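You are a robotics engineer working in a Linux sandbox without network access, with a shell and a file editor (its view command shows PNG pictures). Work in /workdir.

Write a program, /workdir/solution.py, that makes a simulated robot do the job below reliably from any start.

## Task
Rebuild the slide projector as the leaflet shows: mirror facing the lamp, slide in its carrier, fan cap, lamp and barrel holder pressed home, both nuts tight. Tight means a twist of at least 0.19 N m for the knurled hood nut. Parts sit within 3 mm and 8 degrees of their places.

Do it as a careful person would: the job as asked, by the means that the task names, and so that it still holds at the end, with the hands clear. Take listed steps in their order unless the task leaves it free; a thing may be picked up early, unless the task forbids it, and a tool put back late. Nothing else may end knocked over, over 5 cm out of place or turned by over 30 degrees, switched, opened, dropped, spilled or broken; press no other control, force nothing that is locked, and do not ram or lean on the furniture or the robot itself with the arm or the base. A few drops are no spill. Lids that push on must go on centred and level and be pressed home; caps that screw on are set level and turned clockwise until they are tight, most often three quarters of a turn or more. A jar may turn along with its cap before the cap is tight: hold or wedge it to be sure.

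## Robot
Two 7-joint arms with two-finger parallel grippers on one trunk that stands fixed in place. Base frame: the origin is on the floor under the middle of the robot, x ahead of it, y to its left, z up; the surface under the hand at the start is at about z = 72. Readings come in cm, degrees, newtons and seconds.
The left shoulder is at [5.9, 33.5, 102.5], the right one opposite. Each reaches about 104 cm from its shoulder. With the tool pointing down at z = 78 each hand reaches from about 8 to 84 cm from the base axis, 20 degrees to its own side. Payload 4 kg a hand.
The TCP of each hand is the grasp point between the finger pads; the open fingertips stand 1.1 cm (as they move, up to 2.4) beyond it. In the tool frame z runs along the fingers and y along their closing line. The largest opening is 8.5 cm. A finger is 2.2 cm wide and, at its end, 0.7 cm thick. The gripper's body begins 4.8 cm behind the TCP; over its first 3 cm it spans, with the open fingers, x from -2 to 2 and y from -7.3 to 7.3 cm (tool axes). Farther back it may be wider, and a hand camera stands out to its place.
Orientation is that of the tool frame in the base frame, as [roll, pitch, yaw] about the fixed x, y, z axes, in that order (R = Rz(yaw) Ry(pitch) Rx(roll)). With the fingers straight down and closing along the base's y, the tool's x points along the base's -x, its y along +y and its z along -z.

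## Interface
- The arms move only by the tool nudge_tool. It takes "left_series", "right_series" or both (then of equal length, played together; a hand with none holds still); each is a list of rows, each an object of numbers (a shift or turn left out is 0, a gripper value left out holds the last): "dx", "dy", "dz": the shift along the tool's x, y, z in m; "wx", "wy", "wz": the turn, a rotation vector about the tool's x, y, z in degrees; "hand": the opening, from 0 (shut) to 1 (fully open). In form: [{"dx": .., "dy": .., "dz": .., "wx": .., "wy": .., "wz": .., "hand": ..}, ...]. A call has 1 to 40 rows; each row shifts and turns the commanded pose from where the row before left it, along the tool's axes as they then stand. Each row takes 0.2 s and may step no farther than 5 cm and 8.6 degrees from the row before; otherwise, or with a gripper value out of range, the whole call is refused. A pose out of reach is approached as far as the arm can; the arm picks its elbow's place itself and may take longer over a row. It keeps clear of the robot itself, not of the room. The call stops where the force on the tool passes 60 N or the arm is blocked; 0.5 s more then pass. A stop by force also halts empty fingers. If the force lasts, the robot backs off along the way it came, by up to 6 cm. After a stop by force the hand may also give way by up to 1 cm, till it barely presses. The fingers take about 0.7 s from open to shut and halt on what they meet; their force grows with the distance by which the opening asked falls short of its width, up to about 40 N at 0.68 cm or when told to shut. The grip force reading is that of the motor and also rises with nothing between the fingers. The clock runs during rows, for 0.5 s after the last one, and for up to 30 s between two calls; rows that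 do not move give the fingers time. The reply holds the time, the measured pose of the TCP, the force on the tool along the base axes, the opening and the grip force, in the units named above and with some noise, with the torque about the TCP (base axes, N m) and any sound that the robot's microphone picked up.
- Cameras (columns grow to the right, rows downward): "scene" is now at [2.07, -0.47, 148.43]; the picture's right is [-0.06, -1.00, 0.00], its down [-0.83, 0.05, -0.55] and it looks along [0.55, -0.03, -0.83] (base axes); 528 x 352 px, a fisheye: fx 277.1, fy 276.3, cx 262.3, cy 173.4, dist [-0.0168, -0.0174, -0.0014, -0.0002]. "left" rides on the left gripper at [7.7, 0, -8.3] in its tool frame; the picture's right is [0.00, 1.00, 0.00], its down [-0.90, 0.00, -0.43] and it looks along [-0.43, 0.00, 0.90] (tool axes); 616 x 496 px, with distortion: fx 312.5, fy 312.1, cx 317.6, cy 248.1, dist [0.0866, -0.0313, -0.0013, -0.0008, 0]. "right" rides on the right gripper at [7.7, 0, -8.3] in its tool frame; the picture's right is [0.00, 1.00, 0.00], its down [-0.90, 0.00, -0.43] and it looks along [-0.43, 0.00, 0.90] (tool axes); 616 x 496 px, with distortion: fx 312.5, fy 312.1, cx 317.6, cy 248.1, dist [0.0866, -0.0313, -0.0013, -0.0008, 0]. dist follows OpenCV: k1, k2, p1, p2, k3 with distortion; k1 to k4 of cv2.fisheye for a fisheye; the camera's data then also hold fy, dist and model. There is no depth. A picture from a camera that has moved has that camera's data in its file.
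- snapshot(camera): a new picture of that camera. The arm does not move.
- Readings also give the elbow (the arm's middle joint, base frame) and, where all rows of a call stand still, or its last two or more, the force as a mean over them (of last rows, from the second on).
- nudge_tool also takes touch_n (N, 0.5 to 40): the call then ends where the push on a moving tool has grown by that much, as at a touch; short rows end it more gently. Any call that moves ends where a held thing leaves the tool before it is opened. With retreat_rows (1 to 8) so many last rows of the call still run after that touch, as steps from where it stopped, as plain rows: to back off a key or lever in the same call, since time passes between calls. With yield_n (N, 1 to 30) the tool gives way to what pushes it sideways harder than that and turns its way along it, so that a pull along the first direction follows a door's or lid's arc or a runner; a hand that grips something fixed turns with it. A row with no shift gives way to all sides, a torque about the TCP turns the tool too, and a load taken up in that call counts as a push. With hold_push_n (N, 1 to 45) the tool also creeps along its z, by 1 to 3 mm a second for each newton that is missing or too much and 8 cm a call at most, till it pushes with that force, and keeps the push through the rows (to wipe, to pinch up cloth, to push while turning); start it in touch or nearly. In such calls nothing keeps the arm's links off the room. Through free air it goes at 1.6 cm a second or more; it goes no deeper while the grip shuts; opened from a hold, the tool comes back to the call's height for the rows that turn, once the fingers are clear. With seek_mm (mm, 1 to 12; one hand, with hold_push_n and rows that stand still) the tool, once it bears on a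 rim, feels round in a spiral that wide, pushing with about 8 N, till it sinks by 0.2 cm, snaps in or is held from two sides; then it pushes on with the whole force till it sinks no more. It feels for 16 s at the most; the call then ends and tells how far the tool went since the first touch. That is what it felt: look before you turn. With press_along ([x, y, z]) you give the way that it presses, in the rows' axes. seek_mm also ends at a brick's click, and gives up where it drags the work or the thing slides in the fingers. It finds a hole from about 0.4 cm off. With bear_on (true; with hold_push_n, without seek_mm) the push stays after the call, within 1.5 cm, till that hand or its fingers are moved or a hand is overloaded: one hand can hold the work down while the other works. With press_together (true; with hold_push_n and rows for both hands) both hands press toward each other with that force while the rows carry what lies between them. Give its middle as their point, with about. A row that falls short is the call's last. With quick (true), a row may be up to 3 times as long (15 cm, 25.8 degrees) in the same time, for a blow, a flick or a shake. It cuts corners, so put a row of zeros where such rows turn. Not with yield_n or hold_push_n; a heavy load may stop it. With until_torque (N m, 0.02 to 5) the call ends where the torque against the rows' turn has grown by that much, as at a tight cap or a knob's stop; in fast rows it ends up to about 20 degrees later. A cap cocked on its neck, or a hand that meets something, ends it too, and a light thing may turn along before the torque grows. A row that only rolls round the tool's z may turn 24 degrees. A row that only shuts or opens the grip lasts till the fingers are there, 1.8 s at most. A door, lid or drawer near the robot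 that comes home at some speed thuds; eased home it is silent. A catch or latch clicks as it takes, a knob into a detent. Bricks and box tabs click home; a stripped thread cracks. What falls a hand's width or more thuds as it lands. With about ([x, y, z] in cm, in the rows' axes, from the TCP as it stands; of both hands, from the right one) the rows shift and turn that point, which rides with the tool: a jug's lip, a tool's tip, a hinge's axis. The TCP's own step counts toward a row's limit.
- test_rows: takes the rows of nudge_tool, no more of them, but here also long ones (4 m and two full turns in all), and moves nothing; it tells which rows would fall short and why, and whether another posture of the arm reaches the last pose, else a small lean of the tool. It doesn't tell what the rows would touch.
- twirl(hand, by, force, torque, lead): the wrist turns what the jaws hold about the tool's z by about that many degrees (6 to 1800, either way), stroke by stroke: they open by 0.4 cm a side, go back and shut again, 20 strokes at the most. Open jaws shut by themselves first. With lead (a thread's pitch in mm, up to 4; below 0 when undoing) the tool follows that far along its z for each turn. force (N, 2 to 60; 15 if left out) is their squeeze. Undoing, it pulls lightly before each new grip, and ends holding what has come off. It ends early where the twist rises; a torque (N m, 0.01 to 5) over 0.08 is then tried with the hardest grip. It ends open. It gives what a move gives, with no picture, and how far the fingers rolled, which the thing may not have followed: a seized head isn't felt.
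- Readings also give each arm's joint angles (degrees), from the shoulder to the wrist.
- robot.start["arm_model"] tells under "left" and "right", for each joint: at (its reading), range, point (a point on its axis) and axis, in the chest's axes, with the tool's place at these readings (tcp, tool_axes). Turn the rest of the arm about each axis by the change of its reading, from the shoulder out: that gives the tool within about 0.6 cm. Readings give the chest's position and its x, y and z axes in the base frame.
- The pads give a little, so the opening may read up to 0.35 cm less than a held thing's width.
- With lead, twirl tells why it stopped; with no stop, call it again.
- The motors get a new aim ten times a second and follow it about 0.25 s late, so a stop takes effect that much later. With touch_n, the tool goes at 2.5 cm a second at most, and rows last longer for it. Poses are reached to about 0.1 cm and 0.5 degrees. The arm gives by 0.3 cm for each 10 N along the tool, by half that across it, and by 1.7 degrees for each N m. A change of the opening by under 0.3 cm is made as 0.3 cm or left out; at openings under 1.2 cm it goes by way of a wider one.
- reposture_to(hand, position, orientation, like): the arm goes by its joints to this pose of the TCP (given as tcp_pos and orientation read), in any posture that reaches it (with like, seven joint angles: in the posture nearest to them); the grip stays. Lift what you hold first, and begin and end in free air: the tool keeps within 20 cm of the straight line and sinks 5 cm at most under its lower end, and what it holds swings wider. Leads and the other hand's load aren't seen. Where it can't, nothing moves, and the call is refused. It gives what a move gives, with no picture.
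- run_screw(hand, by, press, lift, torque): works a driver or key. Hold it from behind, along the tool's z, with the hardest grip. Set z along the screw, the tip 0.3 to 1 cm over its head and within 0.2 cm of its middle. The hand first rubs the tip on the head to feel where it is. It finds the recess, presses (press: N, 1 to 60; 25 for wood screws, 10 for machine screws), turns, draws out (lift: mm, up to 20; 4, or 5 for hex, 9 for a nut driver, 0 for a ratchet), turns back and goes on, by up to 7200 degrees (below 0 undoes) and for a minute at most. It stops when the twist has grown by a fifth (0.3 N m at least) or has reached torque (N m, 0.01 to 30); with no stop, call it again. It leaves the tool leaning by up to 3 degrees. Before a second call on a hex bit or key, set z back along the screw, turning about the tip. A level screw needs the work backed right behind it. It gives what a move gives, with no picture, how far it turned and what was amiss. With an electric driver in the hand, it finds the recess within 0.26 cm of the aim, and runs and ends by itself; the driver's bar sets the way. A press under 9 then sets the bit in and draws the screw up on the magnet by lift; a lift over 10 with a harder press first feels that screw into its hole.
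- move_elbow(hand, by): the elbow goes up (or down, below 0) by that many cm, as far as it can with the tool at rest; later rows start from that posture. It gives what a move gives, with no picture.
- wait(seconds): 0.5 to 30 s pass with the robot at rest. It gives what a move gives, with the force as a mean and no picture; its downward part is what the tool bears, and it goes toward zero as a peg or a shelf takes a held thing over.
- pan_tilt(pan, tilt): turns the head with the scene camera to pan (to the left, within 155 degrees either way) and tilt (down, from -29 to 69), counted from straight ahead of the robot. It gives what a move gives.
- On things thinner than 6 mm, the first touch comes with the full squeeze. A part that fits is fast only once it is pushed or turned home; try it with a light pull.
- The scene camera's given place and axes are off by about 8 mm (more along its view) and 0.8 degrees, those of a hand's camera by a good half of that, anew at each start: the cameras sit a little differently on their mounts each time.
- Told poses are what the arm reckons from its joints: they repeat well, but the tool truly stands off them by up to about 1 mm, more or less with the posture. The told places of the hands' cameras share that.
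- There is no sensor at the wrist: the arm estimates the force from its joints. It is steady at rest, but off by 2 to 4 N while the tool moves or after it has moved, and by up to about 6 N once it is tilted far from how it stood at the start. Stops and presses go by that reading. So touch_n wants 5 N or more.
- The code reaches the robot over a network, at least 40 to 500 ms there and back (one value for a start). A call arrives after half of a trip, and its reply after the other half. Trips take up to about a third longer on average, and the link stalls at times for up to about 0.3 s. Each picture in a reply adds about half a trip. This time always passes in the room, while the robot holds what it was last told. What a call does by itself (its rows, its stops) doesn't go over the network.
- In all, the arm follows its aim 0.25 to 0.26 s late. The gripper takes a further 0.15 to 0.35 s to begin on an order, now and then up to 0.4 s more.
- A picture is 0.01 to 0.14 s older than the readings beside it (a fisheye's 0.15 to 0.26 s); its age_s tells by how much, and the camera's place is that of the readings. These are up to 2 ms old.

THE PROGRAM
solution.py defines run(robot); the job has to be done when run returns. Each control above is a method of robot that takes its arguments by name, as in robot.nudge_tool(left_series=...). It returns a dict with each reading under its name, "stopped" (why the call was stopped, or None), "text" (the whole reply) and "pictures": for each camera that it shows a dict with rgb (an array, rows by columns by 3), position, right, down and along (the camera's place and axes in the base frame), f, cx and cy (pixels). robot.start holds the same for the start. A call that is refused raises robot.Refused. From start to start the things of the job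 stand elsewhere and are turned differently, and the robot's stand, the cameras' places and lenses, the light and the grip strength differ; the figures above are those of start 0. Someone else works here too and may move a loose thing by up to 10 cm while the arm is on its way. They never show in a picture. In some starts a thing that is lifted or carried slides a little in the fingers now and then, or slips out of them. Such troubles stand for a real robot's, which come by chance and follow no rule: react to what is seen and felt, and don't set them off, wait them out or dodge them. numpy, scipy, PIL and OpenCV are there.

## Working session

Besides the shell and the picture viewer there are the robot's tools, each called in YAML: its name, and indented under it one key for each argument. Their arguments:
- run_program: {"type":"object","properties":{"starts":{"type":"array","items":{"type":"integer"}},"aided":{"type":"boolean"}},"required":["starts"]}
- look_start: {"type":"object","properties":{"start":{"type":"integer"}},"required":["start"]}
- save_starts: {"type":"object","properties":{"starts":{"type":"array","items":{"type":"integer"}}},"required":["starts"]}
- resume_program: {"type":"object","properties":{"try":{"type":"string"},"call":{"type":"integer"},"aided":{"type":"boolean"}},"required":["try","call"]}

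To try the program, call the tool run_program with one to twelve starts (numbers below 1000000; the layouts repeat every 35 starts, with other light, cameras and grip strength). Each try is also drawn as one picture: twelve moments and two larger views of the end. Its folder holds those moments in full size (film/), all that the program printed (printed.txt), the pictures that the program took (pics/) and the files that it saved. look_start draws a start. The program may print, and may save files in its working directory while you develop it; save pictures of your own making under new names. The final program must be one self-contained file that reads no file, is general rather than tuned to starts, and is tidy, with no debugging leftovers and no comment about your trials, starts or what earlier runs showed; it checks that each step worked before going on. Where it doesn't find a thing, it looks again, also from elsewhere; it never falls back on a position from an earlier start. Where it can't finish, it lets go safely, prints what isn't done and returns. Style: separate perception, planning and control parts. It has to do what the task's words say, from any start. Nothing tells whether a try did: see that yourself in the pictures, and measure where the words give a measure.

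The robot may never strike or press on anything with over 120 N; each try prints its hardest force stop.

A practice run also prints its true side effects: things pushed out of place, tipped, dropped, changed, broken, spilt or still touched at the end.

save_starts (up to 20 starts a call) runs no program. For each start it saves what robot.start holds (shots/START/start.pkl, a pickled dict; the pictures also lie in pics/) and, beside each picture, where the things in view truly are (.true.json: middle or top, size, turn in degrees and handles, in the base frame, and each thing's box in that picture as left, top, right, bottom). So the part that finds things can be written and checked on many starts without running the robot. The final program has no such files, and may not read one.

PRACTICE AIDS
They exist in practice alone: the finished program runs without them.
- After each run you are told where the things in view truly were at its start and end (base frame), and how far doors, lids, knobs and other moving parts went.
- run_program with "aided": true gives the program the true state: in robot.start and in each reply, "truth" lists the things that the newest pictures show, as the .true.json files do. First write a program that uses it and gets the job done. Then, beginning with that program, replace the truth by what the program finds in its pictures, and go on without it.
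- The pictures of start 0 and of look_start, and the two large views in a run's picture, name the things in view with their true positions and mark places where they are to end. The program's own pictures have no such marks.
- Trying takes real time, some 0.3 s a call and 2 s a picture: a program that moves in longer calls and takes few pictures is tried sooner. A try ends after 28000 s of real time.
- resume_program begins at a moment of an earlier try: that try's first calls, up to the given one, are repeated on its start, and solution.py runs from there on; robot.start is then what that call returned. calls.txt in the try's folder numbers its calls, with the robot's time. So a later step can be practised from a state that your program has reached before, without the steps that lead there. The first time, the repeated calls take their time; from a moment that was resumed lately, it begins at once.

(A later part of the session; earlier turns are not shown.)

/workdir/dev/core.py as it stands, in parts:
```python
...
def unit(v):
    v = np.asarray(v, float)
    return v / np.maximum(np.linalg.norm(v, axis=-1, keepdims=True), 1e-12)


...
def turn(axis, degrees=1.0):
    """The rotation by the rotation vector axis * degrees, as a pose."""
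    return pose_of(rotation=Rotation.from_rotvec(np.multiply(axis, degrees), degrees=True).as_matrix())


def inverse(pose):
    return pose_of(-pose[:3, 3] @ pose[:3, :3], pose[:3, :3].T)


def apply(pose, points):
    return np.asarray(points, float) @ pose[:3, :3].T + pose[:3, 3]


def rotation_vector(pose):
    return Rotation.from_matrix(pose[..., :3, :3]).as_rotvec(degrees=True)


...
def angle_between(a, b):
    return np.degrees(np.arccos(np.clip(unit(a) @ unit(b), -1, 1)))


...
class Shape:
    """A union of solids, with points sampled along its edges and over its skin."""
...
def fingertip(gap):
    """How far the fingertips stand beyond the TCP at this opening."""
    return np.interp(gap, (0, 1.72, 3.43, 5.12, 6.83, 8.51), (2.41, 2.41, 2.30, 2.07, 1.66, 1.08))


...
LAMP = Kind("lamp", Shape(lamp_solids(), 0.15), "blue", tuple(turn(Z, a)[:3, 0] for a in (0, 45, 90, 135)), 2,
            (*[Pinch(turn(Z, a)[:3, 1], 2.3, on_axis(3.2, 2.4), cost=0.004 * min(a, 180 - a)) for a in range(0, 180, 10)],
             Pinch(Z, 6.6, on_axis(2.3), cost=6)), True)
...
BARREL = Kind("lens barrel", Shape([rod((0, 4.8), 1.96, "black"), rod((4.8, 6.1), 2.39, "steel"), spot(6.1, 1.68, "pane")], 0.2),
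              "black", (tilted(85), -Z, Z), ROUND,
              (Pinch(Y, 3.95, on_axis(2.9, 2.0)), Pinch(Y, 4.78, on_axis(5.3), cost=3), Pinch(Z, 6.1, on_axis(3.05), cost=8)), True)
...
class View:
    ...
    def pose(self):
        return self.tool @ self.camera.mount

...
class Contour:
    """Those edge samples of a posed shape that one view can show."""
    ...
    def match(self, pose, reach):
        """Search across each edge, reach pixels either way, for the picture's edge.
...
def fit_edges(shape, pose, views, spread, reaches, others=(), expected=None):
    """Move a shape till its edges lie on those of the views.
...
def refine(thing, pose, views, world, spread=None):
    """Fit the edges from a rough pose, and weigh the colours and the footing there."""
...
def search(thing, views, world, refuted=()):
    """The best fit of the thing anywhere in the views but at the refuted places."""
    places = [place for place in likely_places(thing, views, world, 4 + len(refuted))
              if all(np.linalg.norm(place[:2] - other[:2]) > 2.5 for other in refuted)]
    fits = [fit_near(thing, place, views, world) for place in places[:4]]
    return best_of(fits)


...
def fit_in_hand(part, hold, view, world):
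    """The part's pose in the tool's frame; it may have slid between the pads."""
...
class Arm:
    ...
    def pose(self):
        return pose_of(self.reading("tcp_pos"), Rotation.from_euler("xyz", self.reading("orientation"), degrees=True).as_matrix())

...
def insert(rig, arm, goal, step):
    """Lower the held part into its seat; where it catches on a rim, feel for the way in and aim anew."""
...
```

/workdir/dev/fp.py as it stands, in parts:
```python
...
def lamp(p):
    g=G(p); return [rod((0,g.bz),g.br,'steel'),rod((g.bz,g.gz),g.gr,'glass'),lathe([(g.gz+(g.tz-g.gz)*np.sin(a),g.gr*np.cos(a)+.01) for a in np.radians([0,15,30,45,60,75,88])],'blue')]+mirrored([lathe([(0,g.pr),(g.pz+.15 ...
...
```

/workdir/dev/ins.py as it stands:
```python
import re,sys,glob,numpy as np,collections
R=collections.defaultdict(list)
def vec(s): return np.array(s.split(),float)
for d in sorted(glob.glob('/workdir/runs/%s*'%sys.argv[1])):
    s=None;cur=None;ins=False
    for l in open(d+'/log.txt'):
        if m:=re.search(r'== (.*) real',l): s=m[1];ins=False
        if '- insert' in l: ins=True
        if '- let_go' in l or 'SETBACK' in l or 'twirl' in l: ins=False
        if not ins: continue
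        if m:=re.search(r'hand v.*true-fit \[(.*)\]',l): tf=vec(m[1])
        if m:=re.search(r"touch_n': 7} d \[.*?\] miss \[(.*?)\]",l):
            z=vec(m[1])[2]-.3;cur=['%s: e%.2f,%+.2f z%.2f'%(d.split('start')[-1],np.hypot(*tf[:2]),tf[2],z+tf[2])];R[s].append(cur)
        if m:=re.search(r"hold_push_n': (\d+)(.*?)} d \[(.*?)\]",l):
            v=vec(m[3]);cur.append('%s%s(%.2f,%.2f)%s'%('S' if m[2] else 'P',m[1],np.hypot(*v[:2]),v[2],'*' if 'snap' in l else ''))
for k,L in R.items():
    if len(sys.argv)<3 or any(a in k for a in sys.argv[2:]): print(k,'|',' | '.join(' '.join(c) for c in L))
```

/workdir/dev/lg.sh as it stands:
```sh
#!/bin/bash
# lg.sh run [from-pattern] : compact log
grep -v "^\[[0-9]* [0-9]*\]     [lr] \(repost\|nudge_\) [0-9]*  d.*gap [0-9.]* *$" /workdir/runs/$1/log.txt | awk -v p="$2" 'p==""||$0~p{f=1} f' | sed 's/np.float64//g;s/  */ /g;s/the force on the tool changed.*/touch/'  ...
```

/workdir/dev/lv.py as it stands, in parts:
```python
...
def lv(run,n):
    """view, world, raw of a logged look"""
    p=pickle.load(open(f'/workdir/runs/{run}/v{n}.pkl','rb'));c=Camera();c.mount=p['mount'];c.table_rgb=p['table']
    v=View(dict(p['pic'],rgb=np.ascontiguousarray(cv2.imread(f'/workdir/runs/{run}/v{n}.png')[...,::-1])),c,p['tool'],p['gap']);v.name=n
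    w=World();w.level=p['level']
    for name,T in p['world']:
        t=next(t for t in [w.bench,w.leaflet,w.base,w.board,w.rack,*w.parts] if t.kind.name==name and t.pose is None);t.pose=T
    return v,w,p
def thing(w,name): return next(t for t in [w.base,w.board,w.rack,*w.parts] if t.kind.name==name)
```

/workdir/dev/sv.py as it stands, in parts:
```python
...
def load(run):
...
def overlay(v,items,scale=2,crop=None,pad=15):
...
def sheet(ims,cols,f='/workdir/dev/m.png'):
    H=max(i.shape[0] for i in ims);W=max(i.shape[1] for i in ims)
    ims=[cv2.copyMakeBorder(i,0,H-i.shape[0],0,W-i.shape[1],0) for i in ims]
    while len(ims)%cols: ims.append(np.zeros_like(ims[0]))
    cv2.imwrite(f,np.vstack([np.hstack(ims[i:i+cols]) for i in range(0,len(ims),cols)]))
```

```bash
cd /workdir; python3 dev/ins.py 022; sed -n 52,60p runs/022_start3/log.txt | sed 's/  */ /g' | cut -c1-260
```

```text
fan wheel | 1: e0.11,+0.06 z0.04 | 2: e0.03,+0.08 z0.05 | 3: e0.03,+0.01 z3.09 P14(0.04,-3.11) | 4: e0.10,+0.03 z0.01 | 5: e0.07,+0.01 z0.06 | 6: e0.09,+0.05 z0.03 | 9: e0.02,+0.04 z0.07
fan cap | 1: e0.07,+0.07 z0.23 P14(0.02,-0.09)* | 10: e0.08,-0.06 z0.09 P14(0.01,-0.11)* | 2: e0.09,+0.19 z0.10 P14(0.01,0.00) | 3: e0.07,+0.01 z0.08 P14(0.04,-0.15)* | 4: e0.07,+0.03 z0.21 P14(0.04,-0.12)* | 5: e0.04,+0.05 z0.17 P14(0.05,-0.11)* | 6: e0.13,+0.20 z0.64 P14(0.06,-0.62)* | 9: e0.11,-0.03 z0.12 P14(0.03,-0.12)*
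lamp | 1: e0.07,+0.08 z1.09 P25(0.13,-0.02) S25(0.98,-0.01) | 1: e0.11,+0.06 z1.09 P25(0.08,-0.05) S25(0.94,0.04) | 1: e0.19,-0.06 z1.03 P25(0.14,-0.05) S25(0.81,0.00) | 2: e0.18,-0.09 z0.96 P25(0.10,-0.05) S25(0.41,-0.83)* | 3: e0.07,-0.08 z0.93 P25(0.87,-0.65) | 4: e0.09,+0.01 z0.55 P25(0.04,-0.56)* | 5: e0.04,+0.01 z1.01 P25(0.04,-0.16) S25(0.56,-0.40) | 6: e0.02,-0.04 z0.98 P25(0.12,-1.02)*
mirror | 1: e0.25,+0.28 z0.03 | 10: e0.19,+0.10 z-0.11 | 2: e0.24,+0.21 z1.69 P14(0.02,-1.74) | 4: e0.15,+0.19 z0.01 | 5: e0.16,+0.15 z0.01 | 6: e0.07,+0.10 z-0.05 | 9: e0.12,+0.10 z0.01
brass-framed lens | 1: e0.19,+0.15 z-0.01 | 10: e0.24,+0.25 z1.70 P14(0.16,-0.08) S14(0.30,-1.72) | 2: e0.17,+0.16 z1.67 P14(0.09,-1.73) | 4: e0.08,+0.19 z1.80 P14(0.03,-1.77) | 5: e0.18,+0.20 z0.07 | 6: e0.04,-0.04 z-0.01 | 9: e0.16,+0.16 z1.70 P14(0.04,-1.73)
green heat filter | 1: e0.13,+0.17 z0.00 | 10: e0.15,-0.07 z-0.15 | 2: e0.06,+0.03 z-0.02 | 4: e0.07,+0.07 z0.08 | 5: e0.11,+0.07 z0.03 | 6: e0.18,+0.05 z-0.04 | 9: e0.07,+0.02 z0.00
steel-framed lens | 1: e0.04,+0.07 z0.02 | 10: e0.13,-0.07 z-0.14 | 2: e0.06,+0.06 z0.01 | 4: e0.04,+0.00 z-0.03 | 5: e0.01,-0.00 z0.00 | 6: e0.03,-0.06 z-0.04 | 9: e0.07,-0.05 z-0.05
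hood nut | 1: e0.04,+0.12 z0.77 | 1: e0.06,+0.14 z0.78 | 10: e0.02,+0.03 z0.73 | 10: e0.03,+0.05 z0.71 | 2: e0.13,+0.16 z0.78 | 2: e0.08,+0.12 z0.84 | 4: e0.10,+0.20 z0.66 | 4: e0.11,+0.34 z1.03 | 5: e0.08,+0.01 z1.07 P14(0.26,-0.32) | 5: e0.13,+0.11 z0.71 | 6: e0.09,+0.09 z0.69 | 6: e0.15,+0.16 z0.70 | 9: e0.05,+0.10 z0.65 | 9: e0.04,+0.13 z0.70
slide carrier | 1: e0.15,+0.17 z2.19 P14(0.03,-1.22) S14(0.09,-0.75) | 10: e0.14,+0.00 z-0.01 | 2: e0.19,+0.01 z0.11 | 5: e0.16,+0.03 z2.07 P14(0.05,-0.07) S14(0.18,-1.81) | 6: e0.11,-0.14 z-0.02
slide | 1: e0.07,+0.07 z0.17 | 10: e0.09,-0.09 z-0.03 | 2: e0.11,+0.07 z0.17 | 5: e0.04,+0.02 z0.13 | 6: e0.06,-0.08 z0.10 | 9: e0.10,-0.01 z0.09
lens barrel | 1: e0.07,+0.02 z0.06 | 10: e0.11,-0.14 z-0.10 | 2: e0.09,-0.01 z0.30 P14(0.30,0.04) S14(0.13,-0.07) | 2: e0.06,-0.12 z0.34 P14(0.16,-0.08) S14(0.53,-0.08) | 2: e0.03,-0.08 z0.43 P14(0.01,-0.02) S14(0.43,-0.22) | 2: e0.02,-0.07 z-0.01 | 5: e0.09,-0.05 z0.08 | 6: e0.04,-0.04 z0.00 | 9: e0.05,-0.08 z-0.01
barrel holder | 1: e0.13,+0.13 z0.71 P25(0.11,-0.61)* | 10: e0.02,+0.10 z0.59 P25(0.07,-1.92)* | 2: e0.13,+0.13 z0.64 P25(0.04,-0.54)* | 5: e0.07,+0.01 z0.95 P25(0.03,-0.97)* | 6: e0.03,+0.04 z0.95 P25(0.07,-0.93)* | 9: e0.06,+0.04 z0.62 P25(0.09,-0.59)*
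hood | 10: e0.09,-0.08 z0.05 | 2: e0.02,-0.03 z0.10 | 4: e0.03,+0.04 z0.13 | 5: e0.08,+0.04 z0.13 | 6: e0.08,-0.00 z0.04 | 9: e0.02,-0.08 z0.02
[61 158] l nudge_ 3 d [-0.06 0.06 4.02] miss [-0.04 0.06 0.03 -0.02 0.1 -0.11] F [-0.8 0.4 -0.1] gap 1.59 
[63 158] hand v63 sup 0.78 seen 1015 col 0.44 ft 1.0 m 0.69 [-0.03 -0. -0.04 -0.06 -1.23 -0.11] true-fit [-0.05 -0.02 0.01]
[63 158] - insert
[64 160] l nudge_ 3 d [-0.04 0.03 10.73] miss [-0.04 0.03 0.05 0.1 0.02 -0.1 ] F [0.4 0.9 0. ] gap 1.59 
[65 162] l repost 0 d [7.31 7.78 0.13] miss [-10.95 -25.86 0.18 0.91 0.48 -57.83] F [3.1 3. 1. ] gap 0.0 the held thing left the tool; the commanded pose is now the heard=thud
[65 162] !! SETBACK the left arm stopped on its way
[65 162] - clear_hand
[66 163] l nudge_ 1 d [-0.39 -0.41 -0.08] miss [-0.39 -0.41 -0.08 -0.4 0.46 -0.8 ] F [-0.1 0.3 1.5] gap 2.29 
[67 164] l nudge_ 3 d [-0.05 -0.09 3.91] miss [-0.05 -0.09 -0.09 0.09 0.05 -0.1 ] F [0.4 0.8 0.3] gap 2.29 
```

```bash
cd /workdir; cat dev/lv.py dev/sv.py dev/ls.py; cat > /tmp/a.py <<'E'
import sys;sys.path.insert(0,'dev')
from core import *
import pickle
np.set_printoptions(suppress=True,precision=2,linewidth=200)
for n in (674,677,680,686,690,696,700,706,734,742):
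    d=pickle.load(open('runs/022_start2/v%d.pkl'%n,'rb'))
    h=d['hold'];m=apply(h,BARREL.shape.middle)
    t=[t for t in d['truth'] if t['name']=='lens barrel'][0]
    print(n,'middle in tool',m,'axis',h[:3,2],'tip',fingertip(d['gap']),'true',apply(inverse(d['tool']),t['centre']),{k:v for k,v in t.items() if k not in('name','centre','box')})
E
python3 /tmp/a.py
```

```text
from sv import *
KN={k.name:k for k in (BENCH,LEAFLET,BASE,BOARD,RACK,HOOD,*PLATES,WHEEL,CARRIER,HOLDER,LAMP,BARREL,CAP,NUT)}
def lv(run,n):
    """view, world, raw of a logged look"""
    p=pickle.load(open(f'/workdir/runs/{run}/v{n}.pkl','rb'));c=Camera();c.mount=p['mount'];c.table_rgb=p['table']
    v=View(dict(p['pic'],rgb=np.ascontiguousarray(cv2.imread(f'/workdir/runs/{run}/v{n}.png')[...,::-1])),c,p['tool'],p['gap']);v.name=n
    w=World();w.level=p['level']
    for name,T in p['world']:
        t=next(t for t in [w.bench,w.leaflet,w.base,w.board,w.rack,*w.parts] if t.kind.name==name and t.pose is None);t.pose=T
    return v,w,p
def thing(w,name): return next(t for t in [w.base,w.board,w.rack,*w.parts] if t.kind.name==name)
import pickle,glob,sys,time,os
from core import *
np.set_printoptions(suppress=True,linewidth=170)
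def load(run):
    out={};truth={}
    for h in 'rl':
        cam=Camera();V=[]
        for f in sorted(glob.glob(f'/workdir/runs/{run}/{h}[sc][0-9].pkl')):
            p=pickle.load(open(f,'rb'));v=View(p,cam,p['read'],8.51);v.name=f[-7:-4];v.read=p.get('read');V.append(v)
            for t in p['truth']:
                L=truth.setdefault(t['name'],[])
                if not any(np.allclose(t['centre'],u['centre'],atol=.3) for u in L): L.append(t)
        out[h]=V
    return out,truth
RUNS=[f'010_start{i}' for i in (8,29,6,14,15,20)]
def overlay(v,items,scale=2,crop=None,pad=15):
    im=(255*(v.rgb[...,::-1]/255.)**.7).astype(np.uint8)
    px=np.vstack([v.project(apply(T,Contour(v,s,T,[v.fingers]).points)) for s,T in items]+[np.zeros((0,2))])
    lo,hi=np.zeros(2,int),v.size
    if crop:
        c=np.vstack([v.project(apply(T,s.corners)) for s,T in items]);c=c[c[:,0]>-99]
        if len(c):
            lo=np.clip(c.min(0)-pad,0,v.size-20).astype(int);hi=np.clip(c.max(0)+pad,lo+20,v.size).astype(int)
        scale=crop/max(hi-lo)
    im=cv2.resize(im[lo[1]:hi[1],lo[0]:hi[0]],None,fx=scale,fy=scale,interpolation=cv2.INTER_CUBIC)
    for q in (px-lo+.5)*scale-.5: cv2.circle(im,(int(round(q[0]*8)),int(round(q[1]*8))),5,(0,255,0),-1,cv2.LINE_AA,3)
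    return im
def sheet(ims,cols,f='/workdir/dev/m.png'):
    H=max(i.shape[0] for i in ims);W=max(i.shape[1] for i in ims)
    ims=[cv2.copyMakeBorder(i,0,H-i.shape[0],0,W-i.shape[1],0) for i in ims]
    while len(ims)%cols: ims.append(np.zeros_like(ims[0]))
    cv2.imwrite(f,np.vstack([np.hstack(ims[i:i+cols]) for i in range(0,len(ims),cols)]))
from lv import *
class FakeArm:
    def __init__(s,start,side,parked):
        chest=pose_of(start["chest position"],np.transpose(start["chest axes"]))
        s.kinematics=Kinematics(start["arm_model"][side],chest);s.side=side;s.parked=parked;s.outward=np.sign(s.kinematics.points[1,1]);s.joints=np.zeros(7)
def ls(run,n):
    st=pickle.load(open(f'/workdir/runs/{run}/state{n}.pkl','rb'));w=World()
    T=[w.bench,w.leaflet,w.base,w.board,w.rack,*w.parts];w.level=st['level']
    for t,(p,c) in zip(T,st['things']): t.pose,t.carrier=p,None if c is None else T[c]
    return w,[FakeArm(st['start'],s,a[2]) for s,a in zip(('left','right'),st['arms'])],STEPS[st['step']]
def ln(T): return 'lean %.0f cam %+.1f hd %.0f'%(angle_between(T[:3,2],-Z),T[2,0],np.degrees(np.arctan2(T[1,0],T[0,0])))
def show(t): return t and (t.arm.side,round(float(t.cost),1),float(t.width),ln(t.start@inverse(t.hold)),ln(t.goal@inverse(t.hold)),t.goal[:3,3].round(1),t.goal[2,:3].round(1))
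674 middle in tool [0.46 0.   1.75] axis [-1.  0.  0.] tip 2.2224260355029584 true [ 0.56 -0.01  1.67] {'size': [6.2, 4.7, 4.7], 'yaw': -96.0, 'tilt': 3, 'foot_top_z': [77.2, 82.1]}
677 middle in tool [ 0.49 -0.01  1.6 ] axis [-0.99  0.    0.1 ] tip 2.2224260355029584 true [ 0.54 -0.01  1.65] {'size': [6.2, 4.7, 4.7], 'yaw': -90.0, 'tilt': 11, 'foot_top_z': [82.6, 88.2]}
680 middle in tool [ 0.5 -0.   1.6] axis [-0.99  0.01  0.1 ] tip 2.2224260355029584 true [0.44 0.02 1.62] {'size': [6.2, 4.7, 4.7], 'yaw': -90.0, 'tilt': 14, 'foot_top_z': [78.0, 83.9]}
686 middle in tool [ 0.51 -0.    1.59] axis [-0.99  0.01  0.1 ] tip 2.2224260355029584 true [0.48 0.02 1.58] {'size': [6.2, 4.7, 4.7], 'yaw': -90.0, 'tilt': 14, 'foot_top_z': [75.9, 81.7]}
690 middle in tool [ 0.56 -0.01  1.5 ] axis [-0.99  0.01  0.14] tip 2.2224260355029584 true [0.5  0.01 1.66] {'size': [6.2, 4.7, 4.7], 'yaw': -91.0, 'tilt': 15, 'foot_top_z': [78.0, 83.9]}
696 middle in tool [ 0.52 -0.01  1.54] axis [-0.99  0.01  0.14] tip 2.2224260355029584 true [0.42 0.04 1.48] {'size': [6.2, 4.7, 4.7], 'yaw': -93.0, 'tilt': 16, 'foot_top_z': [75.9, 81.8]}
700 middle in tool [ 0.58 -0.    1.35] axis [-0.98  0.01  0.21] tip 2.2224260355029584 true [ 0.48 -0.    1.54] {'size': [6.2, 4.7, 4.7], 'yaw': -91.0, 'tilt': 17, 'foot_top_z': [77.9, 83.9]}
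706 middle in tool [ 0.47 -0.01  1.45] axis [-0.98  0.01  0.2 ] tip 2.2224260355029584 true [0.46 0.06 1.47] {'size': [6.2, 4.7, 4.7], 'yaw': -91.0, 'tilt': 17, 'foot_top_z': [75.8, 81.7]}
734 middle in tool [-0.16  0.    1.68] axis [-1.  0.  0.] tip 2.227869822485207 true [-0.19 -0.05  1.72] {'size': [6.2, 4.7, 4.7], 'yaw': -90.0, 'tilt': 11, 'foot_top_z': [75.3, 81.2]}
742 middle in tool [-0.18 -0.    1.65] axis [-1.    0.01  0.04] tip 2.227869822485207 true [-0.17 -0.02  1.71] {'size': [6.2, 4.7, 4.7], 'yaw': -90.0, 'tilt': 2, 'foot_top_z': [78.6, 83.5]}
```

```bash
cd /workdir; cat > /tmp/a.py <<'E'
import sys;sys.path.insert(0,'dev')
from core import *
import pickle,glob,re
np.set_printoptions(suppress=True,precision=2,linewidth=200)
for d in sorted(glob.glob('runs/02[12]_*')):
  for n in sorted(int(re.search(r'v(\d+).pkl',f)[1]) for f in glob.glob(d+'/v*.pkl')):
    p=pickle.load(open(d+'/v%d.pkl'%n,'rb'))
    if p['load']!='lamp': continue
    T=p['tool']@p['hold']
    t=[t for t in p['truth'] if t['name']=='projector lamp']
    if not t or T[2,2]<.9: continue
    t=t[0]
    print(d[5:],n,'est yaw %.0f'%(np.degrees(np.arctan2(T[1,0],T[0,0]))%180),'true yaw',t['yaw']%180,'tilt',t.get('tilt'),'lean %.0f'%angle_between(p['tool'][:3,2],-Z),'cam %+.1f'%p['tool'][2,0],'z %.1f'%T[2,3],'err',np.array(t['centre'])-apply(T,LAMP.shape.middle),'pinch',p['hold'][1,:3])
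E
python3 /tmp/a.py
```

```text
021_start2 147 est yaw 90 true yaw 91.0 tilt 0 lean 61 cam +0.9 z 81.3 err [-0.    0.1  -0.21] pinch [0.01 1.   0.01]
021_start2 150 est yaw 90 true yaw 90.0 tilt 1 lean 60 cam +0.9 z 78.4 err [ 0.    0.21 -0.44] pinch [0.02 1.   0.  ]
021_start2 156 est yaw 86 true yaw 90.0 tilt 4 lean 60 cam +0.9 z 77.1 err [ 0.07  0.08 -0.37] pinch [0.03 1.   0.  ]
021_start2 160 est yaw 90 true yaw 91.0 tilt 1 lean 63 cam +0.9 z 78.4 err [ 0.02  0.18 -0.32] pinch [ 0.09  1.   -0.01]
021_start2 166 est yaw 86 true yaw 90.0 tilt 1 lean 64 cam +0.9 z 76.9 err [ 0.04  0.13 -0.34] pinch [ 0.13  0.99 -0.02]
021_start2 170 est yaw 90 true yaw 91.0 tilt 1 lean 62 cam +0.9 z 78.5 err [ 0.07  0.16 -0.38] pinch [ 0.17  0.99 -0.01]
021_start2 176 est yaw 89 true yaw 90.0 tilt 1 lean 62 cam +0.9 z 77.1 err [ 0.03  0.19 -0.36] pinch [ 0.16  0.99 -0.  ]
021_start6 147 est yaw 90 true yaw 91.0 tilt 0 lean 46 cam -0.7 z 81.3 err [ 0.04 -0.05 -0.  ] pinch [-0.19  0.98 -0.  ]
021_start6 150 est yaw 90 true yaw 93.0 tilt 0 lean 46 cam -0.7 z 78.5 err [-0.01 -0.01 -0.07] pinch [-0.23  0.97 -0.  ]
021_start8 147 est yaw 90 true yaw 92.0 tilt 1 lean 60 cam +0.9 z 81.3 err [ 0.04  0.05 -0.36] pinch [0.04 1.   0.01]
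021_start8 150 est yaw 90 true yaw 91.0 tilt 1 lean 59 cam +0.9 z 78.6 err [ 0.04  0.07 -0.5 ] pinch [0.06 1.   0.  ]
021_start8 156 est yaw 91 true yaw 91.0 tilt 6 lean 60 cam +0.9 z 77.0 err [-0.04 -0.06 -0.34] pinch [0.08 1.   0.  ]
021_start8 160 est yaw 90 true yaw 89.0 tilt 0 lean 65 cam +0.9 z 78.6 err [-0.    0.15 -0.41] pinch [0.09 1.   0.  ]
021_start8 166 est yaw 86 true yaw 90.0 tilt 1 lean 64 cam +0.9 z 77.0 err [ 0.02  0.12 -0.28] pinch [0.09 1.   0.  ]
021_start8 170 est yaw 90 true yaw 89.0 tilt 0 lean 63 cam +0.9 z 78.6 err [ 0.04  0.07 -0.48] pinch [ 0.17  0.99 -0.  ]
021_start8 176 est yaw 87 true yaw 90.0 tilt 0 lean 62 cam +0.9 z 77.0 err [ 0.02  0.11 -0.34] pinch [ 0.18  0.98 -0.  ]
021_start8 198 est yaw 86 true yaw 88.0 tilt 0 lean 1 cam +0.0 z 81.3 err [ 0.02 -0.19 -0.03] pinch [0. 1. 0.]
021_start8 201 est yaw 90 true yaw 92.0 tilt 1 lean 2 cam +0.0 z 81.4 err [-0.   -0.26 -0.41] pinch [0. 1. 0.]
021_start8 204 est yaw 90 true yaw 91.0 tilt 1 lean 2 cam +0.0 z 78.5 err [ 0.01 -0.32 -0.4 ] pinch [0.02 1.   0.  ]
021_start8 210 est yaw 89 true yaw 90.0 tilt 1 lean 2 cam +0.0 z 77.1 err [-0.05 -0.34 -0.41] pinch [0.01 1.   0.  ]
021_start8 214 est yaw 90 true yaw 90.0 tilt 1 lean 2 cam +0.0 z 78.5 err [-0.   -0.27 -0.4 ] pinch [0.03 1.   0.  ]
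021_start8 220 est yaw 89 true yaw 90.0 tilt 2 lean 2 cam +0.0 z 76.7 err [ 0.02 -0.36 -0.45] pinch [0.02 1.   0.  ]
022_start1 172 est yaw 90 true yaw 72.0 tilt 1 lean 45 cam -0.7 z 81.3 err [ 0.03 -0.12  0.01] pinch [0.02 1.   0.  ]
022_start1 175 est yaw 90 true yaw 70.0 tilt 1 lean 45 cam -0.7 z 78.4 err [ 0.06 -0.04  0.08] pinch [0.04 1.   0.  ]
022_start1 181 est yaw 90 true yaw 72.0 tilt 8 lean 45 cam -0.7 z 77.2 err [ 0.05 -0.11  0.07] pinch [0.05 1.   0.  ]
022_start1 185 est yaw 90 true yaw 76.0 tilt 1 lean 53 cam -0.8 z 78.4 err [ 0.06 -0.12  0.06] pinch [-0.01  1.    0.  ]
022_start1 191 est yaw 89 true yaw 75.0 tilt 8 lean 54 cam -0.8 z 77.3 err [ 0.06 -0.12  0.01] pinch [ 0.01  1.   -0.  ]
022_start1 195 est yaw 90 true yaw 74.0 tilt 2 lean 60 cam -0.9 z 78.5 err [ 0.06 -0.17 -0.06] pinch [0.04 1.   0.  ]
022_start1 201 est yaw 90 true yaw 77.0 tilt 4 lean 60 cam -0.9 z 77.3 err [ 0.1  -0.27 -0.02] pinch [0.01 1.   0.01]
022_start1 236 est yaw 90 true yaw 84.0 tilt 1 lean 45 cam -0.7 z 81.2 err [ 0.1  -0.05  0.06] pinch [-0.01  1.    0.  ]
022_start1 239 est yaw 90 true yaw 83.0 tilt 1 lean 45 cam -0.7 z 78.5 err [ 0.06 -0.03  0.02] pinch [0.02 1.   0.  ]
022_start1 245 est yaw 91 true yaw 83.0 tilt 5 lean 45 cam -0.7 z 77.1 err [ 0.11 -0.03  0.15] pinch [0.04 1.   0.  ]
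022_start1 249 est yaw 90 true yaw 84.0 tilt 1 lean 50 cam -0.8 z 78.4 err [ 0.12 -0.02  0.06] pinch [0.02 1.   0.  ]
022_start1 255 est yaw 87 true yaw 80.0 tilt 4 lean 51 cam -0.8 z 77.2 err [ 0.05 -0.06  0.14] pinch [ 0.04  1.   -0.  ]
022_start1 259 est yaw 90 true yaw 87.0 tilt 0 lean 48 cam -0.7 z 78.5 err [0.06 0.04 0.05] pinch [-0.03  1.    0.  ]
022_start10 155 est yaw 90 true yaw 93.0 tilt 1 lean 45 cam -0.7 z 81.3 err [ 0.02 -0.2   0.05] pinch [-0.17  0.99  0.01]
022_start10 158 est yaw 90 true yaw 95.0 tilt 1 lean 45 cam -0.7 z 78.4 err [ 0.09 -0.06  0.06] pinch [-0.21  0.98  0.01]
022_start2 173 est yaw 90 true yaw 90.0 tilt 1 lean 60 cam -0.9 z 81.3 err [-0.04  0.01  0.01] pinch [-0.63  0.78  0.01]
022_start2 176 est yaw 90 true yaw 89.0 tilt 1 lean 60 cam -0.9 z 78.5 err [ 0.14 -0.12 -0.09] pinch [-0.62  0.78  0.01]
022_start2 182 est yaw 91 true yaw 90.0 tilt 2 lean 56 cam -0.8 z 76.4 err [ 0.03 -0.09 -0.06] pinch [-0.63  0.78  0.  ]
022_start3 196 est yaw 90 true yaw 101.0 tilt 0 lean 46 cam -0.7 z 81.4 err [-0.01 -0.02 -0.06] pinch [-0.04  1.   -0.  ]
022_start3 199 est yaw 90 true yaw 101.0 tilt 0 lean 46 cam -0.7 z 78.6 err [-0.06 -0.05 -0.08] pinch [-0.05  1.   -0.  ]
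022_start4 156 est yaw 90 true yaw 90.0 tilt 1 lean 46 cam -0.7 z 81.2 err [-0.   -0.02 -0.  ] pinch [ 0.01  1.   -0.  ]
022_start4 159 est yaw 90 true yaw 90.0 tilt 1 lean 47 cam -0.7 z 78.5 err [-0.05  0.04  0.01] pinch [ 0.01  1.   -0.  ]
022_start5 167 est yaw 90 true yaw 88.0 tilt 0 lean 45 cam -0.7 z 81.3 err [ 0.   -0.05 -0.08] pinch [ 0.02  1.   -0.  ]
022_start5 170 est yaw 90 true yaw 87.0 tilt 0 lean 45 cam -0.7 z 78.5 err [-0.03  0.01  0.01] pinch [ 0.05  1.   -0.  ]
022_start5 176 est yaw 87 true yaw 90.0 tilt 8 lean 47 cam -0.7 z 76.8 err [-0.06  0.16  0.05] pinch [ 0.06  1.   -0.  ]
022_start6 147 est yaw 90 true yaw 91.0 tilt 0 lean 46 cam -0.7 z 81.3 err [ 0.03 -0.07 -0.07] pinch [-0.19  0.98  0.  ]
022_start6 150 est yaw 90 true yaw 92.0 tilt 0 lean 46 cam -0.7 z 78.5 err [ 0.01 -0.03 -0.04] pinch [-0.21  0.98  0.  ]
022_start9 233 est yaw 90 true yaw 85.0 tilt 0 lean 46 cam -0.7 z 81.3 err [ 0.07 -0.06 -0.04] pinch [-0.18  0.98 -0.  ]
022_start9 236 est yaw 90 true yaw 88.0 tilt 0 lean 45 cam -0.7 z 78.5 err [-0.05  0.   -0.04] pinch [-0.23  0.97 -0.  ]
```

```bash
cd /workdir; cat > /tmp/a.py <<'E'
import sys;sys.path.insert(0,'dev')
from lv import *
ims=[]
for r,n in (('022_start1',172),('022_start1',175),('022_start3',196),('022_start3',199),('022_start2',173),('022_start2',176),('022_start5',167),('022_start5',170)):
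    v,w,p=lv(r,n)
    ims.append(overlay(v,[(LAMP.shape,p['tool']@p['hold'])],crop=400))
sheet(ims,4)
E
python3 /tmp/a.py; dev/lg.sh 022_start1 "== lamp" 210 | head -24
```

```text
[123 245] == lamp real 217
[131 265] refine [128, 131] sup 0.69 seen 903 col 0.65 ft 1.0 m 0.71 [ 0.06 0.04 0.04 0.46 1.16 -0.33]
[131 265] near sup 0.68 seen 914 col 0.64 ft 1.0 m 0.70 [ 81.24 -29.58 73.13 -73.58 68.18 73.29]
[131 265] located lamp [ 81.24 -29.58 73.09 -72.39 68.07 74.5 ] off goal [ 21.56 -37.51 -5.46] 90.2 true-fit [ 0.07 -0.01 0.11]
[131 265] plan False ('right', (11.3), (6.6), 'lean 13 cam -0.2 hd -175', 'lean 15 cam -0.3 hd 45')
[131 265] - grasp
[134 292] refine [134] sup 0.67 seen 546 col 0.64 ft 1.0 m 0.66 [ 0. 0.01 0.02 -0.35 -0.06 -0.06]
[136 296] r nudge_ 4 {'touch_n': 12} d [-0.04 -0.05 -4.8 ] miss [-0.03 -0.03 -0. -0.09 -0.08 0.01] F [ 0.7 -0.5 1.9] gap 7.85 
[137 298] r nudge_ 5 {'touch_n': 7} d [ 0.05 0.03 -1.26] miss [ 0.02 0. -0.06 -0.09 -0.08 0.01] F [ 2.2 -0.2 1.3] gap 7.85 
[141 302] hand v141 sup 0.65 seen 740 col 0.60 ft 1.0 m 0.66 [-0.03 0.01 0.03 0.07 -1.67 0.12] true-fit [ 0.06 -0.03 0.08]
[141 302] - set_down
[146 316] hand v146 sup 0.73 seen 734 col 0.63 ft 1.0 m 0.74 [-0.01 0. 0.02 0.47 -1.07 -0.23] true-fit [0.04 0.11 0.1 ]
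[147 318] r nudge_ 3 {'touch_n': 12} d [ 0. 0.02 -3.15] miss [-0.01 0.02 0. -0.12 -0.2 0.06] F [2.3 0.5 1.4] gap 6.59 
[148 321] r nudge_ 5 {'touch_n': 7} d [ 0.02 0.03 -0.79] miss [ 0.01 0.05 0.31 -0.05 -0.13 0.04] F [2.5 1.6 2.3] gap 6.59 touch
[148 321] part in base frame [ 0.59 -20.08 1.18 -100.75 -41.47 -100.93]
[148 321] - let_go
[150 324] == lamp real 280
[157 332] refine [154, 157] sup 0.67 seen 1043 col 0.60 ft 1.0 m 0.69 [ 0.33 0.36 0.05 -0.89 3.45 -0.59]
[157 332] near sup 0.67 seen 1044 col 0.60 ft 1.0 m 0.69 [ 39.71 6.54 73.22 34.11 87.48 -37.56]
[157 332] located lamp [ 39.71 6.54 73.15 33.51 85.94 -37.96] off goal [-18.14 -5.32 -5.4 ] 97.1 true-fit [0.08 0.11 0.05]
[157 332] plan True ('right', (6.1), (2.3), 'lean 45 cam +0.7 hd 131', 'lean 45 cam -0.7 hd -90')
[157 332] - grasp
[161 340] refine [161] sup 0.81 seen 501 col 0.71 ft 1.0 m 0.80 [-0.01 0. -0.04 -0.03 -0.01 0.33]
[163 345] r nudge_ 4 {'touch_n': 12} d [ 0. 0. -4.84] miss [-0.03 -0.03 0.01 0.01 -0.04 -0.26] F [ 0.9 -0.1 0.4] gap 3.48 
```

View /workdir/dev/m.png

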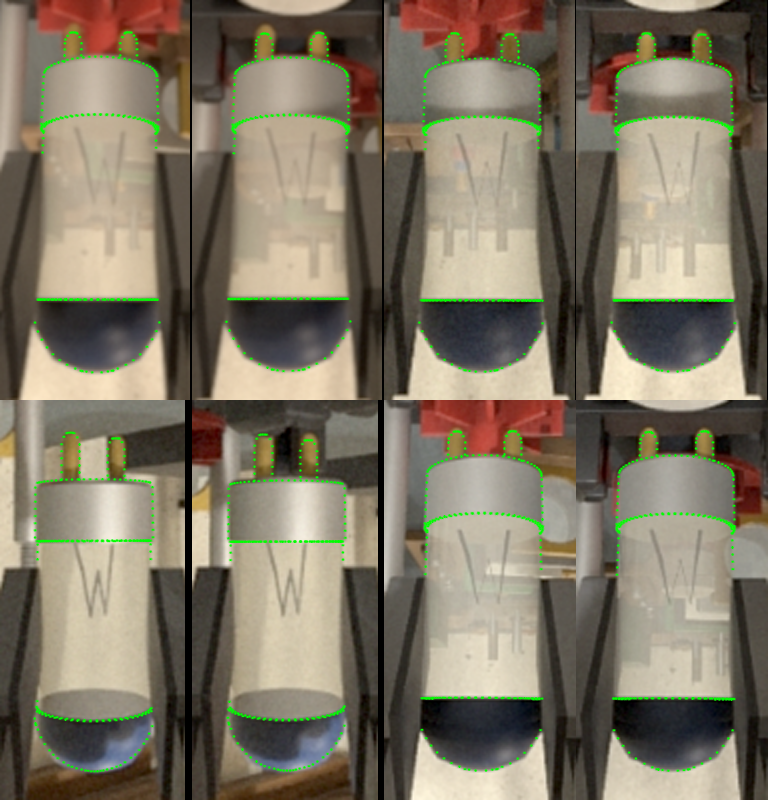

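```bash
cd /workdir; cat > /tmp/a.py <<'E'
import sys;sys.path.insert(0,'dev')
from lv import *
import re
PINS=Shape(LAMP.shape.solids[3:],0.04)
BODY=Shape(LAMP.shape.solids[:3],0.3)
def roll_scores(pose,views,rolls):
    out=[]
    for r in rolls:
        T=pose@turn(Z,r)
        ways=np.diag((0.04,0.04,0.04,.01,.01,.01))
        f=fit_edges(PINS,T,views,ways,(3,2),[(BODY,T,0.02)])
        # residual
        c=[Contour(v,PINS,f.pose,[v.fingers,(BODY,T,0.02)]) for v in views]
        s=0;L=0
        for k in c:
            if len(k.points)<4: continue
            _,_,o,w=k.match(f.pose,2)
            s+=(k.lengths*w*np.exp(-.5*(o/.5)**2)).sum();L+=k.lengths.sum()
        out.append(s/max(L,1))
    return np.array(out)
rolls=np.arange(-30,31,3)
for d in sorted(glob.glob('runs/02[12]_*')):
  for n in sorted(int(re.search(r'v(\d+).pkl',f)[1]) for f in glob.glob(d+'/v*.pkl')):
    p=pickle.load(open(d+'/v%d.pkl'%n,'rb'))
    if p['load']!='lamp': continue
    T=p['tool']@p['hold']
    t=[t for t in p['truth'] if t['name']=='projector lamp']
    if not t or T[2,2]<.99 or T[2,3]<78: continue
    t=t[0]
    v,w,p=lv(d[5:],n)
    T=p['tool']@fit_in_hand(thing(w,'lamp'),p['hold'],v,w).pose
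    err=(t['yaw']-np.degrees(np.arctan2(T[1,0],T[0,0]))+90)%180-90
    s=roll_scores(T,[v],rolls)
    print(d[5:],n,'true %+.0f'%err,'est',rolls[s.argmax()],'lean %.0f'%angle_between(p['tool'][:3,2],-Z),'pinch %.0f'%np.degrees(np.arcsin(p['hold'][1,0])),(s*100).round().astype(int))
E
python3 /tmp/a.py
```

```text
021_start2 147 true +0 est -30 lean 61 pinch 1 [0 0 0 0 0 0 0 0 0 0 0 0 0 0 0 0 0 0 0 0 0]
021_start2 150 true -0 est -30 lean 60 pinch 1 [0 0 0 0 0 0 0 0 0 0 0 0 0 0 0 0 0 0 0 0 0]
021_start2 160 true +1 est -30 lean 63 pinch 5 [0 0 0 0 0 0 0 0 0 0 0 0 0 0 0 0 0 0 0 0 0]
021_start2 170 true +2 est -30 lean 62 pinch 10 [0 0 0 0 0 0 0 0 0 0 0 0 0 0 0 0 0 0 0 0 0]
021_start6 147 true +3 est 0 lean 46 pinch -11 [11 11 13 14 15 17 20 23 28 30 30 28 27 26 23 22 18 15 16 16 19]
021_start6 150 true +3 est 9 lean 46 pinch -13 [14 11  9 13 14 17 21 27 33 36 36 35 40 40 40 40 39 37 37 38 39]
021_start8 147 true +2 est -30 lean 60 pinch 2 [0 0 0 0 0 0 0 0 0 0 0 0 0 0 0 0 0 0 0 0 0]
021_start8 150 true +1 est -30 lean 59 pinch 3 [0 0 0 0 0 0 0 0 0 0 0 0 0 0 0 0 0 0 0 0 0]
021_start8 160 true -1 est -30 lean 65 pinch 5 [0 0 0 0 0 0 0 0 0 0 0 0 0 0 0 0 0 0 0 0 0]
021_start8 170 true -1 est -30 lean 63 pinch 10 [0 0 0 0 0 0 0 0 0 0 0 0 0 0 0 0 0 0 0 0 0]
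021_start8 198 true +2 est -30 lean 1 pinch 0 [0 0 0 0 0 0 0 0 0 0 0 0 0 0 0 0 0 0 0 0 0]
021_start8 201 true +2 est -30 lean 2 pinch 0 [0 0 0 0 0 0 0 0 0 0 0 0 0 0 0 0 0 0 0 0 0]
021_start8 204 true +2 est -30 lean 2 pinch 1 [0 0 0 0 0 0 0 0 0 0 0 0 0 0 0 0 0 0 0 0 0]
021_start8 214 true +1 est -30 lean 2 pinch 2 [0 0 0 0 0 0 0 0 0 0 0 0 0 0 0 0 0 0 0 0 0]
022_start1 172 true -20 est 9 lean 45 pinch 1 [17 22 25 24 25 24 24 26 28 30 31 33 35 35 33 27 23 25 25 19 19]
022_start1 175 true -21 est 0 lean 45 pinch 3 [28 27 24 22 21 23 30 34 37 38 38 37 35 30 26 26 25 22 20 17 15]
022_start1 185 true -16 est 3 lean 53 pinch -1 [19 23 22 20 18 16 17 19 23 24 26 28 26 26 24 25 23 23 21 18 14]
022_start1 195 true -14 est 0 lean 60 pinch 2 [17 13 14 18 24 26 29 32 32 33 34 32 30 29 26 24 20 17 12 13 15]
022_start1 236 true -8 est 6 lean 45 pinch -1 [15 20 25 29 32 33 34 34 33 34 34 38 40 40 39 34 28 26 23 17  8]
022_start1 239 true -8 est -24 lean 45 pinch 1 [23 31 36 35 34 30 29 33 33 32 33 33 34 34 30 28 25 23 23 20 15]
022_start1 249 true -7 est -21 lean 50 pinch 1 [27 30 35 36 31 30 31 31 32 32 32 32 32 33 31 30 29 25 25 23 22]
022_start1 259 true -1 est 0 lean 48 pinch -2 [ 7 11 21 27 28 29 31 33 37 39 41 38 35 36 36 36 32 29 26 26 26]
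022_start10 155 true +5 est -15 lean 45 pinch -10 [ 3  4  6 15 27 41 39 37 34 33 31 32 32 32 34 35 35 33 30 23 18]
022_start10 158 true +4 est 18 lean 45 pinch -12 [ 7  8  9 16 33 38 39 38 43 48 48 50 52 53 54 54 55 51 48 42 39]
022_start2 173 true -1 est 0 lean 60 pinch -39 [ 8 10 14 13 12 11  9  9 30 46 61 48 33 26 14  9  9  9 10 11 11]
022_start2 176 true -1 est 0 lean 60 pinch -39 [16 18 15 18 12 12 13 15 22 36 43 36 26 22 20 21 24 23 18 17 17]
022_start3 196 true +11 est 18 lean 46 pinch -2 [18 17 18 19 21 24 26 29 30 32 34 34 36 37 37 38 39 33 31 26 22]
022_start3 199 true +11 est 9 lean 46 pinch -3 [ 8 10 15 24 32 36 42 44 50 53 56 58 59 60 60 55 50 43 38 35 31]
022_start4 156 true -1 est 0 lean 46 pinch 0 [ 9 10 13 17 22 27 31 37 41 46 46 45 40 35 31 28 23 21 18 16 13]
022_start4 159 true +0 est 0 lean 47 pinch 1 [ 9 15 22 30 37 38 45 50 60 63 64 62 56 50 41 35 32 25 24 20 16]
022_start5 167 true -3 est -6 lean 45 pinch 1 [14 19 20 25 30 35 38 42 44 43 44 43 43 40 40 37 31 19 12  9 10]
022_start5 170 true -4 est -6 lean 45 pinch 3 [30 37 39 45 53 57 63 67 71 69 65 60 57 51 42 35 32 30 19  8  8]
022_start6 147 true +2 est 30 lean 46 pinch -11 [ 9 10 11 11 16 20 22 24 25 26 25 25 24 23 21 21 21 21 23 25 27]
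022_start6 150 true +3 est 15 lean 46 pinch -12 [10  9 10 11 11 20 24 26 29 30 29 27 27 31 33 34 34 32 32 32 31]
022_start9 233 true -2 est -9 lean 46 pinch -10 [ 5  7  7  8 21 29 36 37 36 37 32 27 25 23 24 25 24 25 26 26 26]
022_start9 236 true -1 est 3 lean 45 pinch -13 [ 4  4  7 18 26 31 36 41 47 50 54 54 53 52 51 49 47 44 39 35 33]
```

```bash
cd /workdir; cat > /tmp/a.py <<'E'
import sys;sys.path.insert(0,'dev')
from lv import *
import re
PINS=Shape(LAMP.shape.solids[3:],0.04)
BODY=Shape(LAMP.shape.solids[:3],0.3)
def roll_scores(pose,views,rolls):
    out=[]
    for r in rolls:
        T=pose@turn(Z,r)
        s=0;L=0
        for v in views:
            f=fit_edges(PINS,T,[v],(0.03,0.03,0.03,.01,.01,.01),(2,),[(BODY,T,0.02)])
            k=Contour(v,PINS,f.pose,[v.fingers,(BODY,T,0.02)])
            if len(k.points)<4: continue
            _,_,o,w=k.match(f.pose,2)
            s+=(k.lengths*w*np.exp(-.5*(o/.6)**2)).sum();L+=k.lengths.sum()
        out.append(s/max(L,1))
    return np.array(out)
rolls=np.arange(-30,31,3)
ims=[]
for d in sorted(glob.glob('runs/02[12]_*')):
    ns=sorted(int(re.search(r'v(\d+).pkl',f)[1]) for f in glob.glob(d+'/v*.pkl'))
    P=[pickle.load(open(d+'/v%d.pkl'%n,'rb')) for n in ns]
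    for k,p in enumerate(P):
        if p['load']!='lamp' or P[k-1]['load'] or k+1>=len(P) or P[k+1]['load']!='lamp': continue
        q=P[k+1];T=q['tool']@p['hold']
        t=[t for t in q['truth'] if t['name']=='projector lamp']
        if not t or T[2,2]<.98: continue
        err=(t[0]['yaw']-np.degrees(np.arctan2(T[1,0],T[0,0]))+90)%180-90
        V=[lv(d[5:],n)[0] for n in ns[k-3:k]];w=lv(d[5:],ns[k-1])[1];lamp=thing(w,'lamp')
        if abs(lamp.pose[2,2])>.5: continue
        f=refine(lamp,lamp.pose,V,w)
        own=rotation_vector(inverse(lamp.pose)@f.pose)[2]
        s=roll_scores(f.pose@turn(Z,-own),V,rolls)
        print(d[5:],ns[k],'true %+.0f'%err,'refit %+.0f'%own,'est',rolls[s.argmax()],'pins slope %.0f'%np.degrees(np.arcsin(lamp.pose[2,1])),[int(np.degrees(np.arccos(abs(unit(v.eye-lamp.middle)@lamp.pose[:3,1])))) for v in V],(s*100).round().astype(int))
        if abs(err)>4: ims+=[overlay(v,[(LAMP.shape,lamp.pose)],crop=330) for v in V]
sheet(ims,3)
E
python3 /tmp/a.py
```

```text
021_start2 142 true +1 refit -2 est 0 pins slope -0 [69, 84, 89] [21 23 22 23 29 38 41 44 51 59 61 57 52 47 43 40 38 38 40 42 44]
021_start6 142 true +0 refit +0 est 3 pins slope -1 [67, 86, 81] [22 22 21 21 23 27 31 39 47 51 53 54 53 51 48 46 42 39 35 34 33]
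021_start8 142 true +4 refit +1 est 0 pins slope -1 [69, 81, 88] [13 16 19 23 30 39 42 43 50 60 65 64 60 56 51 47 45 45 45 47 50]
022_start1 168 true -17 refit -4 est -15 pins slope -3 [60, 84, 89] [32 37 40 44 46 46 45 43 38 34 32 31 29 28 28 27 25 21 16 15 15]
022_start1 230 true -7 refit -1 est -6 pins slope -5 [88, 52, 89] [20 24 26 27 32 38 40 47 49 44 39 37 34 31 29 29 28 29 27 27 26]
022_start10 149 true +3 refit +0 est 0 pins slope -3 [74, 57, 83] [35 36 36 36 39 41 42 47 53 57 59 58 54 47 43 39 34 30 28 27 25]
022_start2 168 true +1 refit -2 est -3 pins slope -56 [26, 65, 45] [18 20 28 28 28 22 20 26 43 54 53 41 28 20 17 19 23 24 23 22 20]
022_start3 191 true +9 refit +1 est 9 pins slope 4 [66, 86, 88] [18 20 21 23 25 27 28 30 32 36 42 48 55 56 51 44 34 27 20 19 18]
022_start4 151 true +0 refit +1 est 0 pins slope 1 [74, 63, 89] [19 20 21 24 27 31 34 35 37 39 41 40 37 35 33 31 28 28 26 26 28]
022_start5 162 true -1 refit -3 est -12 pins slope 0 [81, 70, 89] [16 18 20 26 33 39 41 40 39 38 39 39 39 38 36 34 31 29 27 26 27]
022_start6 142 true -0 refit +2 est 0 pins slope -1 [68, 87, 81] [24 24 21 21 23 29 36 42 47 51 52 52 51 49 47 45 43 40 38 37 37]
022_start9 227 true -5 refit +2 est -3 pins slope -0 [88, 56, 83] [19 21 25 29 32 38 42 46 52 54 51 49 48 45 37 32 29 26 24 22 23]
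```

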